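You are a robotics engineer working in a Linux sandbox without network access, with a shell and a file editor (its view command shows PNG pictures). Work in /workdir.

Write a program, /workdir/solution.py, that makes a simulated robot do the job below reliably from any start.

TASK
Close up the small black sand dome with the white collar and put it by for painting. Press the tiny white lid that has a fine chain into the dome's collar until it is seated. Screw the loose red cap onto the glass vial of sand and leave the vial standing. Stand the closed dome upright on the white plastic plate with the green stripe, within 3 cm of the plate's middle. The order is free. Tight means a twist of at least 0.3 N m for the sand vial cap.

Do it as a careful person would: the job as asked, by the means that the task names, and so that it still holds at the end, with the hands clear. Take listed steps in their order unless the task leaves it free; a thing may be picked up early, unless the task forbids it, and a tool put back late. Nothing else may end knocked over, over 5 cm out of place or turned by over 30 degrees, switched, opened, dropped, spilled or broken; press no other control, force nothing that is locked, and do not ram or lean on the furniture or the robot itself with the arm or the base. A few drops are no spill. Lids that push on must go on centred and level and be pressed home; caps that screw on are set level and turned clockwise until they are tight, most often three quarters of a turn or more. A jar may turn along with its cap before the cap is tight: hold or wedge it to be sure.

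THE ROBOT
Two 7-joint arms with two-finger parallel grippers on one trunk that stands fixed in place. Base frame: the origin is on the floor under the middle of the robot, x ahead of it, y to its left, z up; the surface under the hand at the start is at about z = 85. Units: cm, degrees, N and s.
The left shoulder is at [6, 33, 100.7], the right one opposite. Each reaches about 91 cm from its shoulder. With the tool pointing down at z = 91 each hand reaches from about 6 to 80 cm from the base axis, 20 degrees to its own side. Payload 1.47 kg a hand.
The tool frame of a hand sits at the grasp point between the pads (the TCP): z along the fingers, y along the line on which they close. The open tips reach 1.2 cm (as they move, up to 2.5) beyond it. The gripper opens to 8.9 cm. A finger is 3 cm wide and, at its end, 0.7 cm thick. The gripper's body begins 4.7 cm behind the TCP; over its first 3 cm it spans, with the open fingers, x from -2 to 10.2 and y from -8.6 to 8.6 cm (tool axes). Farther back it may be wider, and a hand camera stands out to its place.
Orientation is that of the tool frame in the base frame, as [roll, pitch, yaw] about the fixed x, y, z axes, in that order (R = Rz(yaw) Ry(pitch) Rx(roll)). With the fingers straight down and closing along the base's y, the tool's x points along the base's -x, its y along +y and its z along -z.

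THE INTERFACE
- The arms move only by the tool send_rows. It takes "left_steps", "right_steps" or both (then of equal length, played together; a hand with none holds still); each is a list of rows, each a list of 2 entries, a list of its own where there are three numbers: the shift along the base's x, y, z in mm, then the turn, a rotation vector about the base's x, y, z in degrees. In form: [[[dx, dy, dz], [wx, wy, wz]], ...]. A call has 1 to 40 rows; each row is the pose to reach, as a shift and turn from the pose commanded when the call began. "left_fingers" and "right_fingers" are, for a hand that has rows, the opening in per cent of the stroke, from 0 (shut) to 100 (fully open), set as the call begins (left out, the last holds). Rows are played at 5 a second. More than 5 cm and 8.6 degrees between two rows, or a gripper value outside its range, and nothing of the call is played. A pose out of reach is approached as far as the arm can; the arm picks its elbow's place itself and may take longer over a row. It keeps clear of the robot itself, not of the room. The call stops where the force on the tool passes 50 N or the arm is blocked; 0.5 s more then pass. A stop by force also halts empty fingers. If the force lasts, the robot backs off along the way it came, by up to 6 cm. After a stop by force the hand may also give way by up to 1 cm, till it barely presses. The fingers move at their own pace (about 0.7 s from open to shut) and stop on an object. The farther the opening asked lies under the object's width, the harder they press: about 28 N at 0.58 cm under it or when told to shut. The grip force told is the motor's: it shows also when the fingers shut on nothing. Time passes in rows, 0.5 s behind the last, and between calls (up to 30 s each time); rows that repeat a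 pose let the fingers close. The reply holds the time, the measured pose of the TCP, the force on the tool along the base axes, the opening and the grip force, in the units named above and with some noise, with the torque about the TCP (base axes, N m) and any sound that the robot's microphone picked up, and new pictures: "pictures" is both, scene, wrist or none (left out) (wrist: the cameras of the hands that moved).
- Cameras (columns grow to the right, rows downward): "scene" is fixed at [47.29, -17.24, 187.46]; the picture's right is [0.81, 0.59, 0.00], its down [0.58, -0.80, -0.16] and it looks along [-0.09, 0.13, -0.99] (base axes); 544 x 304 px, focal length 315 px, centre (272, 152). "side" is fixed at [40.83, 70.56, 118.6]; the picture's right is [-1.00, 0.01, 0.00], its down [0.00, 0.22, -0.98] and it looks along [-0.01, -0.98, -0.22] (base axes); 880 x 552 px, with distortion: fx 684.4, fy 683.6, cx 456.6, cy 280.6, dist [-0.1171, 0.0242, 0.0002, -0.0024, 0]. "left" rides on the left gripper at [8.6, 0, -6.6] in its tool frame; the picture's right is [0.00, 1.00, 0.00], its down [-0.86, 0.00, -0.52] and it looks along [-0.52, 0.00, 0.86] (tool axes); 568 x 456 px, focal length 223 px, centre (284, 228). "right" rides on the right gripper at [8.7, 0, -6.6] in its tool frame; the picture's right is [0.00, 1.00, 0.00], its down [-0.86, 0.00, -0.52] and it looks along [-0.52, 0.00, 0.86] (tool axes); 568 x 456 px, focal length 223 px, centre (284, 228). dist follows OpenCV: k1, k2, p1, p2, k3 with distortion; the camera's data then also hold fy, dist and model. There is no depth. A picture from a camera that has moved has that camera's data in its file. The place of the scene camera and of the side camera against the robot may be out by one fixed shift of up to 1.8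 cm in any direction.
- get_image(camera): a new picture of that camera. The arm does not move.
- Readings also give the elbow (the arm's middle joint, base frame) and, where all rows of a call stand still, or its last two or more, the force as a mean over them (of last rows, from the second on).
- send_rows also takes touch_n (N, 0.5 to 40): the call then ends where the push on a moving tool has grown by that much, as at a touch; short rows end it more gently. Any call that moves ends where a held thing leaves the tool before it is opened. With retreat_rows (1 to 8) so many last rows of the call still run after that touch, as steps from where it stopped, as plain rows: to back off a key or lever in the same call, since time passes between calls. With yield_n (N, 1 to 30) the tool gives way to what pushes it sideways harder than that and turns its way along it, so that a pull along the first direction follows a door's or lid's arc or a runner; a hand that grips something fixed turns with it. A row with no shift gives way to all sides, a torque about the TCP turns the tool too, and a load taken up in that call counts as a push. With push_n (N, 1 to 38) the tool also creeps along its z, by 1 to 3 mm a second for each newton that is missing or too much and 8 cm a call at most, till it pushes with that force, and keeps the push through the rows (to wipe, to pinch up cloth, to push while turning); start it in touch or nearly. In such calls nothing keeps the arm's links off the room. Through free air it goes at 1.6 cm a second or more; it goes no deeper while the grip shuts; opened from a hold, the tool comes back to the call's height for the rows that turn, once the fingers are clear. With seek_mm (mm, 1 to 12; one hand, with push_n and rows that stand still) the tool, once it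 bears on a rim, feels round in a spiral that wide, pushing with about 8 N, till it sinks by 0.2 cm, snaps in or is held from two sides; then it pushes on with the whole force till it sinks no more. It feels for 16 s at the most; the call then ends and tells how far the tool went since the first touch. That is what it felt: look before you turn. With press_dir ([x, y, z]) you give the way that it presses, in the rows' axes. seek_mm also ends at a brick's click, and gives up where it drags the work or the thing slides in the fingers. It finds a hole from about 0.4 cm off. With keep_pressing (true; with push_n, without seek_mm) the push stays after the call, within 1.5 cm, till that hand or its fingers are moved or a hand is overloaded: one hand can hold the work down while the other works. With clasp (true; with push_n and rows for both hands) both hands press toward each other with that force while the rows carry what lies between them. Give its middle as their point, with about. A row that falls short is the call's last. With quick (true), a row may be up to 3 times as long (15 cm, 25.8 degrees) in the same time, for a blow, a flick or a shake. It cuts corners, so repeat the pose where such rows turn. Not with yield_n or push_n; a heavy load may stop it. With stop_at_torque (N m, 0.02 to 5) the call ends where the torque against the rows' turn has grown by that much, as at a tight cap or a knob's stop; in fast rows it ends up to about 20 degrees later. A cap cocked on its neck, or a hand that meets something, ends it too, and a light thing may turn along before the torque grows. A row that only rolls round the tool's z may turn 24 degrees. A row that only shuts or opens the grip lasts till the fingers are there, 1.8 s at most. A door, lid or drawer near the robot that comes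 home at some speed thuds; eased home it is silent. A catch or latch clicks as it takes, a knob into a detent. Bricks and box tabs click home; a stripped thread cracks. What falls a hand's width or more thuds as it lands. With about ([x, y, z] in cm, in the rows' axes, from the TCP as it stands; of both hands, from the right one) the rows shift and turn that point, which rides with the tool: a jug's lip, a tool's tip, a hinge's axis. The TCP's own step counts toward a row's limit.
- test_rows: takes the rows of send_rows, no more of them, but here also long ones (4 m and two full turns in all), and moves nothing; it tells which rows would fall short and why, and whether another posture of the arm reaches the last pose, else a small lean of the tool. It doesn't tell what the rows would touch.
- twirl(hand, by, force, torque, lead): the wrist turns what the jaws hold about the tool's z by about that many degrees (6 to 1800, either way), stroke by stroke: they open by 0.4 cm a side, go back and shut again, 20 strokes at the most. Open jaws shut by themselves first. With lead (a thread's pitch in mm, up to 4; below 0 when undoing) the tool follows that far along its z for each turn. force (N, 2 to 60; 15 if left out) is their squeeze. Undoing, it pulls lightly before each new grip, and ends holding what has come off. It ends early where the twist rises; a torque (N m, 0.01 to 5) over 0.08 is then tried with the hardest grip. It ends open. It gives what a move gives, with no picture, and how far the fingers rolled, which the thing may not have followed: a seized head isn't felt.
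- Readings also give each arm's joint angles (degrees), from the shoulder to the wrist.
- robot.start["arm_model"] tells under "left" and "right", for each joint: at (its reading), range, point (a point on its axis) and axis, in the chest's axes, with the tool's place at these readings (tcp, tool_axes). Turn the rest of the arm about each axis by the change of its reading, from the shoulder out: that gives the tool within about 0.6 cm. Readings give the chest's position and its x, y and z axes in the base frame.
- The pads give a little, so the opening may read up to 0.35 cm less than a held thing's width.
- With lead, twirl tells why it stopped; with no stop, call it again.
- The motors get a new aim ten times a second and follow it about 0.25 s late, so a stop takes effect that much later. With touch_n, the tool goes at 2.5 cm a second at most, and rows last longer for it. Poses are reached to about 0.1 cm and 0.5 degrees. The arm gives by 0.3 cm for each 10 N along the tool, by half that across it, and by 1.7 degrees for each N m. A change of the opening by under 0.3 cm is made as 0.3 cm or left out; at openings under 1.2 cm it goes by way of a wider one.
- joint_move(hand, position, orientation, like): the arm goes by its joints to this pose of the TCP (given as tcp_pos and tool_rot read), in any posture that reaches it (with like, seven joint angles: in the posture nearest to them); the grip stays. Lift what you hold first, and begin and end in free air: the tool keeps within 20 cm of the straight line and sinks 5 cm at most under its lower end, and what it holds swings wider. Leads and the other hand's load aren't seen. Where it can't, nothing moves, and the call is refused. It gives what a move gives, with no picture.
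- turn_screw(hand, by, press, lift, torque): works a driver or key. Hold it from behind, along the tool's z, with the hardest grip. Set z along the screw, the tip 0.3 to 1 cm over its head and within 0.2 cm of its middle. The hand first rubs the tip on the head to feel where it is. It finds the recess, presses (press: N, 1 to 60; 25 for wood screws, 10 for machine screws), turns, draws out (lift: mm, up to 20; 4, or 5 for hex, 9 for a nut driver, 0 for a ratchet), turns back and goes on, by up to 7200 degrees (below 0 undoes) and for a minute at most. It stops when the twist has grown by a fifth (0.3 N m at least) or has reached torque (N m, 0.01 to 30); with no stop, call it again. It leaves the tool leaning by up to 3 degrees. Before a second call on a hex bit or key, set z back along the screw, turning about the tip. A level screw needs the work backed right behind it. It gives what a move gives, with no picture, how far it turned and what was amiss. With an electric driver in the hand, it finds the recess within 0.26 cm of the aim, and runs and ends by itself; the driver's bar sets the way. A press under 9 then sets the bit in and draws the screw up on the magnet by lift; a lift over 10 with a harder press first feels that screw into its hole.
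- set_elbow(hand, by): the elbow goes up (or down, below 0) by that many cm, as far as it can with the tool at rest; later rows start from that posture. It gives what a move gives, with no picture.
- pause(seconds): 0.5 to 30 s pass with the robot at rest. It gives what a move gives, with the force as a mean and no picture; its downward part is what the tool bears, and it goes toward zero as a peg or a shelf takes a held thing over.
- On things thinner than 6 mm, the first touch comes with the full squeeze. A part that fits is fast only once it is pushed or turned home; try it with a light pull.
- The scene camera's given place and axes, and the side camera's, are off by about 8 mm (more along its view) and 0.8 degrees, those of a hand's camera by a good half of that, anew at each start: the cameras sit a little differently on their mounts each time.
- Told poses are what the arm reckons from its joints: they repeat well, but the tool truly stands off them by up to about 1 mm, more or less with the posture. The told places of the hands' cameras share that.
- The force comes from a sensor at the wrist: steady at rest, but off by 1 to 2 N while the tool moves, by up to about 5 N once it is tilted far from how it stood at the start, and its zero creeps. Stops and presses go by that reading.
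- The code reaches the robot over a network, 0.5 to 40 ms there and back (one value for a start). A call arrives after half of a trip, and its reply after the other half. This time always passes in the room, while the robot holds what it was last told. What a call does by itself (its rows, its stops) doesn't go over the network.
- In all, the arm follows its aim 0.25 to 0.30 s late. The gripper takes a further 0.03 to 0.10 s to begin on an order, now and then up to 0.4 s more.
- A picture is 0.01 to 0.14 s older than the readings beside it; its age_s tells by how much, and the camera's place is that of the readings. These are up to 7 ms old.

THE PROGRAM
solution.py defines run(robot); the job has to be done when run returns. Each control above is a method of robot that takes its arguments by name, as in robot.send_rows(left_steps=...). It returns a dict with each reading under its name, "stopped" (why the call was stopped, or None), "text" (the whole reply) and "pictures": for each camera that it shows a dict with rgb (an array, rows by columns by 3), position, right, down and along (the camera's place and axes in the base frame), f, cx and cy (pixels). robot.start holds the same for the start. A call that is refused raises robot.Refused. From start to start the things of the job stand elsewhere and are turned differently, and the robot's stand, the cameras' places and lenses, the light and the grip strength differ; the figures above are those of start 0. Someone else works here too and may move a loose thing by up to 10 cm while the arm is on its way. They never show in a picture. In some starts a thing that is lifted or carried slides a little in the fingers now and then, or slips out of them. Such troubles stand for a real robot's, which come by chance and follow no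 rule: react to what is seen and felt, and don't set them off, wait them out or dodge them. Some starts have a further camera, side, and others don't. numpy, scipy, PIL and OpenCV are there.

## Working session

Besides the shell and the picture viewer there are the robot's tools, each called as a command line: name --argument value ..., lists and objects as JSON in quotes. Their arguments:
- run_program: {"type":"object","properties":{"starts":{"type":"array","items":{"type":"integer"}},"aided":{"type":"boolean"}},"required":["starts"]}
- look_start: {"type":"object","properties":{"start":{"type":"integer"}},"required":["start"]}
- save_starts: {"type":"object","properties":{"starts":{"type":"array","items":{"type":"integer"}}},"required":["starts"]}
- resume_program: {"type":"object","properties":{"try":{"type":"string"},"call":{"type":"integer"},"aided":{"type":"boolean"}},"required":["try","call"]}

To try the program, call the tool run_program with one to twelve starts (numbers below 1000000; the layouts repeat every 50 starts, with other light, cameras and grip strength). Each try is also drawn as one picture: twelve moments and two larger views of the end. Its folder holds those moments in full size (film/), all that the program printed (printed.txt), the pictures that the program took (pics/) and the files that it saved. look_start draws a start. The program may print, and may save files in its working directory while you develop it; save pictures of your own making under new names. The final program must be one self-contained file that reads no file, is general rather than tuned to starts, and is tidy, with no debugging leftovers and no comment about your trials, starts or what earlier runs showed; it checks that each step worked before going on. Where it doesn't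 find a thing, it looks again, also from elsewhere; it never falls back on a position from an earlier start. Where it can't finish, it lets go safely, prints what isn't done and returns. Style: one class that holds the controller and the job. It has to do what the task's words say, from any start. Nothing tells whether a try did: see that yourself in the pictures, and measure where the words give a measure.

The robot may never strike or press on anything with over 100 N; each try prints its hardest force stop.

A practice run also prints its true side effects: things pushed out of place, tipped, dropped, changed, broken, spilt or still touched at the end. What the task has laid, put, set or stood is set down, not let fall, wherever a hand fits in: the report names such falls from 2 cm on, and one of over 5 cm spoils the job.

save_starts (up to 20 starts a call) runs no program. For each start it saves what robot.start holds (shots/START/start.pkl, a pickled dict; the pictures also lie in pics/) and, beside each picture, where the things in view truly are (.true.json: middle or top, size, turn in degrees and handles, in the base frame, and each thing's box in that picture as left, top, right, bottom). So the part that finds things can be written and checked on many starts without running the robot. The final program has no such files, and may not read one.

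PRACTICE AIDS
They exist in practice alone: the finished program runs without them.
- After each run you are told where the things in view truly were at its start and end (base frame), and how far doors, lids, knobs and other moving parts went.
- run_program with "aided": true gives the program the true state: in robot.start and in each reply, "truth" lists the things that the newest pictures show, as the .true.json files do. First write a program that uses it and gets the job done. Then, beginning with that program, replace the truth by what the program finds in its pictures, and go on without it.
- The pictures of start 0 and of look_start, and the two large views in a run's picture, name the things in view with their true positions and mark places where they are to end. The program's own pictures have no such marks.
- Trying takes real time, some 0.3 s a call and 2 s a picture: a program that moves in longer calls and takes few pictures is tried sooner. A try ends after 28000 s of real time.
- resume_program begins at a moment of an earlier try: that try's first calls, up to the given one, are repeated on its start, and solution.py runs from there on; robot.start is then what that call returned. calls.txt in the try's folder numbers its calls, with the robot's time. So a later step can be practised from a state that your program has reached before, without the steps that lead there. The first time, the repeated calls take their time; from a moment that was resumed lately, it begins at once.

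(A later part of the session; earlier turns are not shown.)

```bash
cd /workdir; cat src/7_lid.py; cat dev/mk.sh dev/wrap.py dev/ed.py dev/off.py
```

```text
    # ---- the lid ----

    def lid_grasps(self, lid, spots, mismatch):
        """Grasps across the lid's flange that have it at these spots of the tool, and its axis near the fingers'."""
        for yaw, spot in itertools.product(range(20, 290, 3), spots):
            ahead, aside, up = heading(lid[3] - yaw, lid[4])
            slope, skew = np.degrees([np.arctan2(ahead, up), np.arcsin(aside)])
            for lean in {np.clip(-slope, -62, 40), *(range(-40, 21, 20) if mismatch > 30 else ())}:
                if abs(skew) < 19 and abs(slope + lean) < mismatch:
                    angles = np.array([yaw, lean, 0.0])
                    yield lid[:3] - attitude(angles) @ spot, angles, 0.04 * skew ** 2 + abs(slope + lean) / 20

    def grip_lid(self, lid, place, angles):
        """Come down on the lid and close the fingers on it. Returns its flange and its axis in the tool frame."""
        if self.move("left", place + 0.4 * UP, angles, step=0.4, touch_n=3):
            raise self.Setback("something is in the way of the lid")
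        if self.move("left", place - 0.3 * UP, step=0.1, touch_n=2):
            self.shift("left", 0.03 * UP)
        self.fingers("left", 1.2)
        if not self.holds("left", 1.4):
            raise self.Setback("the fingers missed the lid")
        place, axes = self.pose("left")
        return (lid[:3] - place) @ axes * [1, 0, 1], heading(lid[3], lid[4]) @ axes

    def take_lid(self):
        """Lift the lid with the fingers along its axis. Returns its flange and its axis in the tool frame."""
        lid = self.locate("left", "lid")
        self.map_room("lid", floor=lid[2] - 0.7 - self.table)
        place, angles, cost = self.choose("left", 2.0, self.lid_grasps(lid, [(-1.05, 0, tip_reach(2.0) - 0.6)], 22))
        self.travel("left", place + 4 * UP, angles, 2.0)
        flange, axis = self.grip_lid(lid, place, angles)
        self.load["left"] = flange - np.outer(range(4), axis)
        self.shift("left", 4.5 * UP, step=0.5)
        return flange, axis

    @staticmethod
    def upright(axis):
        """The angles of the left tool that stand this axis of its frame upright."""
        return np.array([LID_YAW, -np.degrees(np.arcsin(axis[0])), np.degrees(np.arctan2(axis[1], -axis[2]))])

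    def watch_posts(self, collar):
        """Two poses from which the right camera sees the collar from the side."""
        posts = []
        for wanted in (-105, -55):
            options = []
            for bearing, slope in itertools.product(range(-125, -19, 5), (60, 52, 44, 30)):
                angles = np.array([bearing - 90, 0, 5 - slope])
                place = collar + UP + 13 * heading(bearing, slope) - attitude(angles) @ [8.6, 0, -6.6]
                if all(35 <= abs(angles[0] - other[0]) <= 60 for _, other in posts):
                    options.append((place, angles, (60 - slope) / 4 + abs(bearing - wanted) / 30))
            place, angles, _ = self.choose("right", 0, options)
            if place is None:
                raise self.Setback("the right hand finds no place to watch the collar from")
            posts.append((place, angles))
        return posts

    def watch(self, posts, collar, earlier=None):
        """Pictures from the posts and from the left hand, brought to agree on the collar, or else as earlier ones were."""
        order, views = sorted(range(2), key=lambda k: abs(posts[k][1][0] - self.aim["right"][1][0])), {}
        for k in order:
            if np.linalg.norm(self.aim["right"][0] - posts[k][0]) > 0.1:
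                self.travel("right", *posts[k], 0)
            views[k] = self.look("right")
        views = [views[0], views[1], self.look("left")]
        for k, view in enumerate(views):
            view.free = self.free_pixels(view, 1)
            if earlier:
                view.drift = earlier[k].drift
            else:
                found, merit = self.climb(self.judge([view], COLLAR, "white"), np.append(collar, [0, 0]),
                                          np.array([0.15, 0.15, 0.15, 0, 0]), [0.2, 0.2, 0.2, 0, 0])
                if merit < 0.3 and view.hand == "right":
                    raise self.Setback("the dome is not where it was")
                view.drift = collar - found[:3]
            view.told = view.told[0] + view.drift, view.told[1]
        return views

    def find_held_lid(self, views, flange, axis):
        """Correct the flange's place and the lid's axis in the tool frame by what the views show."""
        place, axes = self.pose("left")
        x, y, z = axes @ axis
        guess = np.append(place + axes @ flange, np.degrees([np.arctan2(y, x), np.arccos(z)]))
        lid, merit = self.climb(self.judge(views, LID, None), guess, np.array([0.15, 0.15, 0.15, 120, 8]), [0.1, 0.1, 0.1, 0, 0])
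        return (lid[:3] - place) @ axes, heading(lid[3], lid[4]) @ axes

    def bar_judge(self, views):
        """A function that tells, for each view, how well thin lines in it fit poses of the bar at the chain's end."""
        images = [cv2.GaussianBlur(np.dstack([view.log, np.float32(view.free)]), (0, 0), 0.7) for view in views]
        marks = np.linspace(-1.4, 1.4, 28)
        weights = np.select([abs(marks) < 0.15, abs(marks) < 1.05], [0, 1], -0.6)

        def merits(poses):
            points, found = poses[:, None, :3] + heading(poses[:, 3], poses[:, 4])[:, None] * marks[:, None], []
            for view, image in zip(views, images):
                pixels = self.project(view, points)
                span = pixels[:, -1:] - pixels[:, :1] + 1e-6
                on, *beside = (self.sample(image, pixels + unit(span)[..., ::-1] * [far, -far]) for far in (0, 3, -3))
                ridge = np.linalg.norm(on[..., :3] - np.array(beside)[..., :3], axis=3).min(0)
                found.append((ridge / (ridge + 0.15) - 0.35) * on[..., 3] @ weights * np.linalg.norm(span[:, 0], axis=1) / 900)
            return np.array(found)

        return merits

    def find_bar(self, views, guess):
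        """The middle of the hanging bar, and the way to its lower end."""
        merits = self.bar_judge(views)
        found = [self.climb(merits, np.append(guess, [bearing, 105]), np.array([0.12, 0.12, 0.12, 15, 20]), [0.3, 0.3, 0.3, 0, 0])
                 for bearing in range(0, 360, 30)]
        bar, merit = max(found, key=lambda fitted: fitted[1])
        along = heading(bar[3], bar[4])
        return bar[:3], along * -np.sign(along[2]), merit

#!/bin/bash
# mk.sh [experiment file]  -> solution.py with dev wrapper ; mk.sh final -> clean
cd /workdir
if [ "$1" = final ]; then cat src/*.py > solution.py; else cat src/*.py dev/wrap.py $1 > solution.py; fi
python -m py_compile solution.py && python -m pyflakes solution.py 2>/dev/null | head; wc -l solution.py


# ======== dev wrapper ========
import sys, pickle, time, traceback, functools, os
np.set_printoptions(precision=2, suppress=True, linewidth=220)
LOG = open('log.txt', 'w')
def log(*a):
    print(*a, file=LOG); LOG.flush()
def brief(v):
    if isinstance(v, SimpleNamespace): return f'<v{getattr(v,"n","")}>'
    if isinstance(v, np.ndarray): return str(v.round(2)).replace('\n','') if v.size < 13 else f'<{v.shape}>'
    if isinstance(v, (list, tuple)): return '(' + ','.join(brief(x) for x in v[:4]) + (')' if len(v) < 5 else '..)') if len(v) < 15 else f'<{len(v)}>'
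    if isinstance(v, (float, np.floating)): return f'{v:.2f}'
    return getattr(v, '__name__', str(v))[:60]
class Spy:
    KEEP = ('sand dome', 'sand vial', 'sand vial cap', 'chained dome lid', 'lid chain toggle', 'styrene plate')
    def __init__(s, robot):
        s.r = robot; s.start = robot.start; s.Refused = robot.Refused; s.calls = 0; s.q = [0]; s.t = 0; s.T = {}; s.note(robot.start)
    def note(s, r):
        s.now = {t['name']: t for t in r.get('truth') or [] if t['name'] in s.KEEP and 'centre' in t}; s.T.update(s.now)
    def __getattr__(s, n):
        def call(**k):
            r = getattr(s.r, n)(**k); s.calls += 1
            if r.get('truth'): s.note(r)
            if n in ('set_elbow', 'joint_move'): log('      ', n, np.round(s.q).astype(int), np.round(r[k['hand'] + '_joint angles']).astype(int), r[k['hand'] + '_elbow'], r['clock'] - s.t)
            if 'clock' in r and n == 'send_rows': s.t = r['clock']; s.q = r[('left' if 'left_steps' in k else 'right') + '_joint angles']
            if r.get('heard'): log('      HEARD', r['heard'])
            if r.get('stopped') and 'as was asked' not in r['stopped']: log('      STOP', s.calls, r['stopped'][:150])
            return r
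        return call
def truth(J, *names):
    return ' '.join(f"[{n.split()[-1]} {t['centre']}" + ''.join(f' {k}={t[k]}' for k in ('tilt', 'axis') if k in t) + ']' for n, t in J.robot.now.items() if not names or n.split()[-1] in names)
DEPTH = [0]
def traced(name):
    f = getattr(Job, name)
    @functools.wraps(f)
    def g(self, *a, **k):
        t = time.process_time(); quiet = name in QUIET
        if not quiet: log('  ' * DEPTH[0] + f'>{name}{brief(a)} #{self.robot.calls} t={self.state["clock"]:.0f}')
        DEPTH[0] += 1
        try: r = f(self, *a, **k)
        except Exception as e:
            log('  ' * DEPTH[0] + f'!{name} {e!r} #{self.robot.calls}'); raise
        finally: DEPTH[0] -= 1
        if quiet or r is not None: log('  ' * DEPTH[0] + f'<{name}{brief(a) if quiet else ""} = {brief(r)} ({time.process_time() - t:.1f}s)')
        return r
    setattr(Job, name, g)
QUIET = 'find choose has_chain'.split()
SKIP = 'spot fit calibrate bar_judge span Setback line follow upright carry spare_reach route lid_grasps pose gap aim_here move shift fingers holds reaches inward straighten park look take_in free_pixels camera project plane flatten grain match_table sweep fuse cell map_room skin leeway clearance travel likeness section band oblong sample outline judge climb candidates scan'.split()
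for _n, _f in list(vars(Job).items()):
    if not _n.startswith('_') and _n not in SKIP and type(_f).__name__ == 'function': traced(_n)
_look = Job.look
def look(self, hand):
    p = self.robot.get_image(camera=hand)['pictures'][hand]; v = self.take_in(hand, p); v.n = self.robot.calls
    pickle.dump((p, self.robot.now, {k: x for k, x in self.state.items() if k not in ('pictures', 'truth')}, hand, dict(self.mount), self.table), open(f'v{v.n}.pkl', 'wb'))
    log('  ' * DEPTH[0] + f'look {hand[0]} v{v.n}', brief(np.concatenate(self.aim[hand]).round(1)), truth(self, *SHOW))
    return v
Job.look = look
_move = Job.follow
def move(self, hand, *a, **k):
    try: r = _move(self, hand, *a, **k); return r
    finally:
        S = self.state
        if VERBOSE or sys.exc_info()[0] or k.keys() & {'touch_n', 'stop_at_torque'} or np.linalg.norm(S[hand + '_contact_force']) > 6:
            log('  ' * DEPTH[0] + f'mv {hand[0]} #{self.robot.calls}', S[hand + '_tcp_pos'], brief(self.aim[hand][1].round()), 'F', S[hand + '_contact_force'], 'Tz', S[hand + '_ft_torque'][2], 'g', S[hand + '_finger_gap'], S[hand + '_finger_force'], 'stop' if S['stopped'] else '', np.round(S[hand + '_joint angles']).astype(int) if VERBOSE or sys.exc_info()[0] else '', brief(a[0][-1].round(1)) if sys.exc_info()[0] else '', S['text'][:200] if sys.exc_info()[0] else '')
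Job.follow = move
VERBOSE = False; SHOW = ()
def run(robot):
    J = Job(Spy(robot))
    try: main(J)
    except Exception: log(traceback.format_exc()); print(traceback.format_exc().splitlines()[-1][:150])
    state = {k: v for k, v in vars(J).items() if k in ('mount', 'table', 'relief', 'places', 'aim', 'load')}
    pickle.dump(state, open('state.pkl', 'wb'))
def main(J): J.run()
def sub(f,a,b):
    f='/workdir/'+f; s=open(f).read(); assert s.count(a)==1,(f,s.count(a),a); open(f,'w').write(s.replace(a,b))
def rep(f,name,new):
    "replace the method `name` (with decorator) by new text"
    import re
    f='/workdir/'+f; s=open(f).read()
    m=re.search(r'(    @staticmethod\n)?    def '+name+r'\(.*?(?=^    (def |@|# ----)|\Z)',s,re.S|re.M); assert m,name
    open(f,'w').write(s[:m.start()]+(new.strip('\n')+'\n\n' if new else '')+s[m.end():])
"offline harness: a Job without a robot"
import sys,glob,pickle,time; sys.path.insert(0,'/workdir/dev')
from view import sheet,load
def build(parts):
    src=''
    for p in parts:
        src+=open(f'/workdir/src/{p}.py').read()
        if p=='0_head' and '1_arms' not in parts: src+='''class Job:
    def __init__(self,robot):
        self.robot=robot; self.state=robot.start; self.views={h:[] for h in SIDE}; self.matches={h:[] for h in SIDE}; self.mount={h:np.zeros(6) for h in SIDE}; self.table=85.; self.random=np.random.default_rng(0)
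    def pose(self,hand): return np.array(self.state[hand+'_tcp_pos'],float),Rotation.from_euler('xyz',self.state[hand+'_tool_rot'],degrees=True).as_matrix()
    def gap(self,hand): return self.state[hand+'_finger_gap']
'''
    open('/tmp/built.py','w').write(src); g={}; exec(compile(src,'/tmp/built.py','exec'),g); return g
class R: pass
def job(G,d):
    r=R(); r.start=pickle.load(open(d+'/start.pkl','rb')); r.Refused=Exception; J=G['Job'](r); J.dir=d; J.V={}
    return J
def feed(J,names):
    out=[]
    for n in names:
        p,t,L=load(J.dir,n); h='right' if n[0] in 'rcv' else 'left'; J.state=L; J.V[n]=J.take_in(h,p); out.append(J.V[n])
    return out
STARTS=[0,1,3,5,12,14,17,26]
import numpy as np,cv2
def prep(G,s,d='027'):
    J=job(G,f'/workdir/runs/{d}_start{s}'); J.mount,J.table=pickle.load(open(J.dir+'/mount.pkl','rb')); J.T=pickle.load(open(J.dir+'/T.pkl','rb'))
    J.relief=np.zeros(J.cell(G['AREA'][1]),np.float32); J.known=J.relief>0
    return J
def show(J):
    im=cv2.applyColorMap((np.sqrt(np.clip(J.relief/16,0,1))*255).astype(np.uint8),cv2.COLORMAP_TURBO)[...,::-1].copy(); im[~J.known]=128
    return im[::-1,::-1].copy()
def cr(J,v,X,half,out=200,curves=()):
    X=np.asarray(X,float); u,w=J.project(v,X); place,axes=J.camera(v); z=(X-place)@axes[:,2]; k=out/(2*half*v.lens[0,0]/z)
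    im=cv2.warpAffine(v.rgb,np.array([[k,0,out/2-k*u],[0,k,out/2-k*w]]),(out,out),flags=cv2.INTER_CUBIC).clip(0,255).astype(np.uint8)
    for n,c in enumerate(curves):
        for q in (J.project(v,np.atleast_2d(c))-[u,w])*k+out/2: cv2.circle(im,tuple((q*16).round().astype(int)),12,[(255,0,0),(0,255,0),(0,128,255),(255,255,0),(255,0,255)][n%5],-1,cv2.LINE_AA,4)
    return im
def rims(J,G,shape,pose):
    from view import circ
    a=G['heading'](pose[3],pose[4]); return [np.vstack([circ(pose[:3]+a*h,a,r,24) for h,r in shape])]
np.set_printoptions(precision=2,suppress=True,linewidth=200)
import os
def allparts(): return [os.path.basename(f)[:-3] for f in sorted(glob.glob('/workdir/src/*.py'))]
class RR:
    Refused=Exception
def rload(G,d,ns,J=None):
    V=[]
    for n in ns:
        p,T,S,h,mount,table=pickle.load(open(f'/workdir/runs/{d}/v{n}.pkl','rb'))
        if J is None:
            r=RR(); r.start=S; J=G['Job'](r)
            st=f'/workdir/runs/{d}/state.pkl'
            if os.path.exists(st):
                st=pickle.load(open(st,'rb')); J.mount,J.table,J.relief,J.places=st['mount'],st['table'],st['relief'],st['places']
            else: J.mount,J.table=mount,table
        J.state=S; v=J.take_in(h,p); v.T=T; v.n=n; v.S=S; V.append(v)
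    return J,V
def vnums(d): return sorted(int(os.path.basename(f)[1:-4]) for f in glob.glob(f'/workdir/runs/{d}/v*.pkl'))
def after(d,key,n,k=0):
    "numbers of the n looks after the k-th log line holding key"
    L=open(f'/workdir/runs/{d}/log.txt').read().split('\n'); i=[j for j,l in enumerate(L) if key in l][k]
    return [int(l.split()[2][1:]) for l in L[i:] if l.strip().startswith('look ')][:n]
def watches(d):
    "[(view numbers [A,B,left], collar, earlier?)] of each watch call in a log"
    import re
    L=open(f'/workdir/runs/{d}/log.txt').read(); out=[]
    for m in re.finditer(r'>watch\(.*\)\),\[(.*?)\](.*?)\) #.*\n(?:.*\n)*?\s*<watch = \(<v(\d+)>,<v(\d+)>,<v(\d+)>',L):
        out.append(([int(m[k]) for k in (3,4,5)],np.array(m[1].split(),float),bool(m[2])))
    return out
def rewatch(G,d,W,earlier=None):
    J,V=rload(G,d,W[0]); collar=W[1]
    for k,v in enumerate(V):
        v.free=J.free_pixels(v,1)
        if W[2]: v.drift=earlier[k].drift
        else:
            f,v.merit=J.climb(J.judge([v],G['COLLAR'],'white'),np.append(collar,[0,0]),np.array([.15,.15,.15,0,0]),[.2,.2,.2,0,0]); v.drift=collar-f[:3]
        v.told=v.told[0]+v.drift,v.told[1]
    return J,V,collar
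```

```bash
cd /workdir; cat /tmp/x.py; ls runs | tail -5; cat dev/lay.py dev/kin.py; tail -40 runs/036_start*/log.txt | cut -c1-220 | tail -60
```

```text
SHOW=('toggle','dome')
def main(J):
    J.take_stock()
    collar=J.locate('left','dome')[:3]
    flange,axis=J.take_lid()
    posts=J.watch_posts(collar)
    a=J.upright(axis)
    over=collar+CHAIN*UP-attitude(a)@flange
    J.travel('left',over+2.2*UP,a,step=2)
    for k in range(4):
        J.move('left',over+1.8*UP,step=.3,hold=25)
        before=J.watch(posts,collar)
        c,d,m=J.find_bar(before,collar+1.8*UP); over=J.aim['left'][0]+collar-c
        u=d*[1,1,0]
        way=[np.concatenate(J.aim['left'])]
        for r,z,st in [(-.95,1,.3),(-.95,.1,.15),(.65,.1,.06),(0,-.5,.08),(0,-1.7,.15)]: way+=list(J.line(way[-1],np.r_[over+u*r+z*UP,a],st))
        J.follow('left',np.array(way[1:]),hold=15)
        caught=False
        for z in (-1.7,-1.1,-.8,-.6,-.4,-.2,0,.2):
            J.move('left',over+z*UP,step=.1,hold=2); J.state=J.robot.pause(seconds=2); F=np.array(J.state['left_mean force'])
            J.look('right'); T=J.robot.T
            t=np.array(T['lid chain toggle']['centre'])-collar
            log('TUG',z,F,t,T['sand dome']['centre'],T['sand dome'].get('tilt'))
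            if T['sand dome']['centre'][2]>87.45: caught=True; break
        if caught: break
    J.move('left',over-1.2*UP,step=.1,hold=2); J.watch(posts,collar)
035_start26
035_start7
036_start12
036_start18
036_start7
import json,glob,numpy as np
def layout(s):
    th={}
    for f in glob.glob(f'/workdir/shots/{s}/pics/*.true.json'):
        for t in json.load(open(f))['things']:
            if 'centre' in t: th[t['name']]=np.array(t['centre'])
    return th
if __name__=='__main__':
  for s in range(30):
    t=layout(s); v,d,p,c=[t[k][:2] for k in('sand vial','sand dome','styrene plate','sand vial cap')]
    L=lambda q:int(np.hypot(*(q-[6,33]))); R=lambda q:int(np.hypot(*(q-[6,-33])))
    print(s,'v',v.round().astype(int),L(v),R(v),'d',d.round().astype(int),L(d),R(d),'p',p.round().astype(int),L(p),R(p),'c',L(c),R(c),'vd',int(np.hypot(*(v-d))))
import numpy as np,pickle
from scipy.spatial.transform import Rotation as Rot
from scipy.optimize import least_squares
ST=pickle.load(open('/workdir/shots/3/start.pkl','rb'))
def fk(h,q,st=ST):
    m=st['arm_model'][h]; R=np.eye(3); t=np.array(st['chest position'],float); P=[];A=[]
    for k in range(7):
        a=np.array(m['axis'][k]); a/=np.linalg.norm(a); p=np.array(m['point'][k])
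        P.append(R@p+t); A.append(R@a)
        Q=Rot.from_rotvec(a*np.radians(q[k]-m['at'][k])).as_matrix()
        t=t+R@(p-Q@p); R=R@Q
    return R@m['tcp']+t,R@np.array(m['tool_axes']).T,np.array(P),np.array(A)
def ik(h,p,R,q0,w=.002):
    rng=np.array(ST['arm_model'][h]['range'])
    def res(q):
        a,B,P,_=fk(h,q); return np.r_[a-p,Rot.from_matrix(B@R.T).as_rotvec()*30,(q-q0)*w]
    r=least_squares(res,np.clip(q0,rng[:,0]+6,rng[:,1]-6),bounds=(rng[:,0]+5,rng[:,1]-5)); return r.x,np.linalg.norm(r.fun[:6])tail: option used in invalid context -- 4
```

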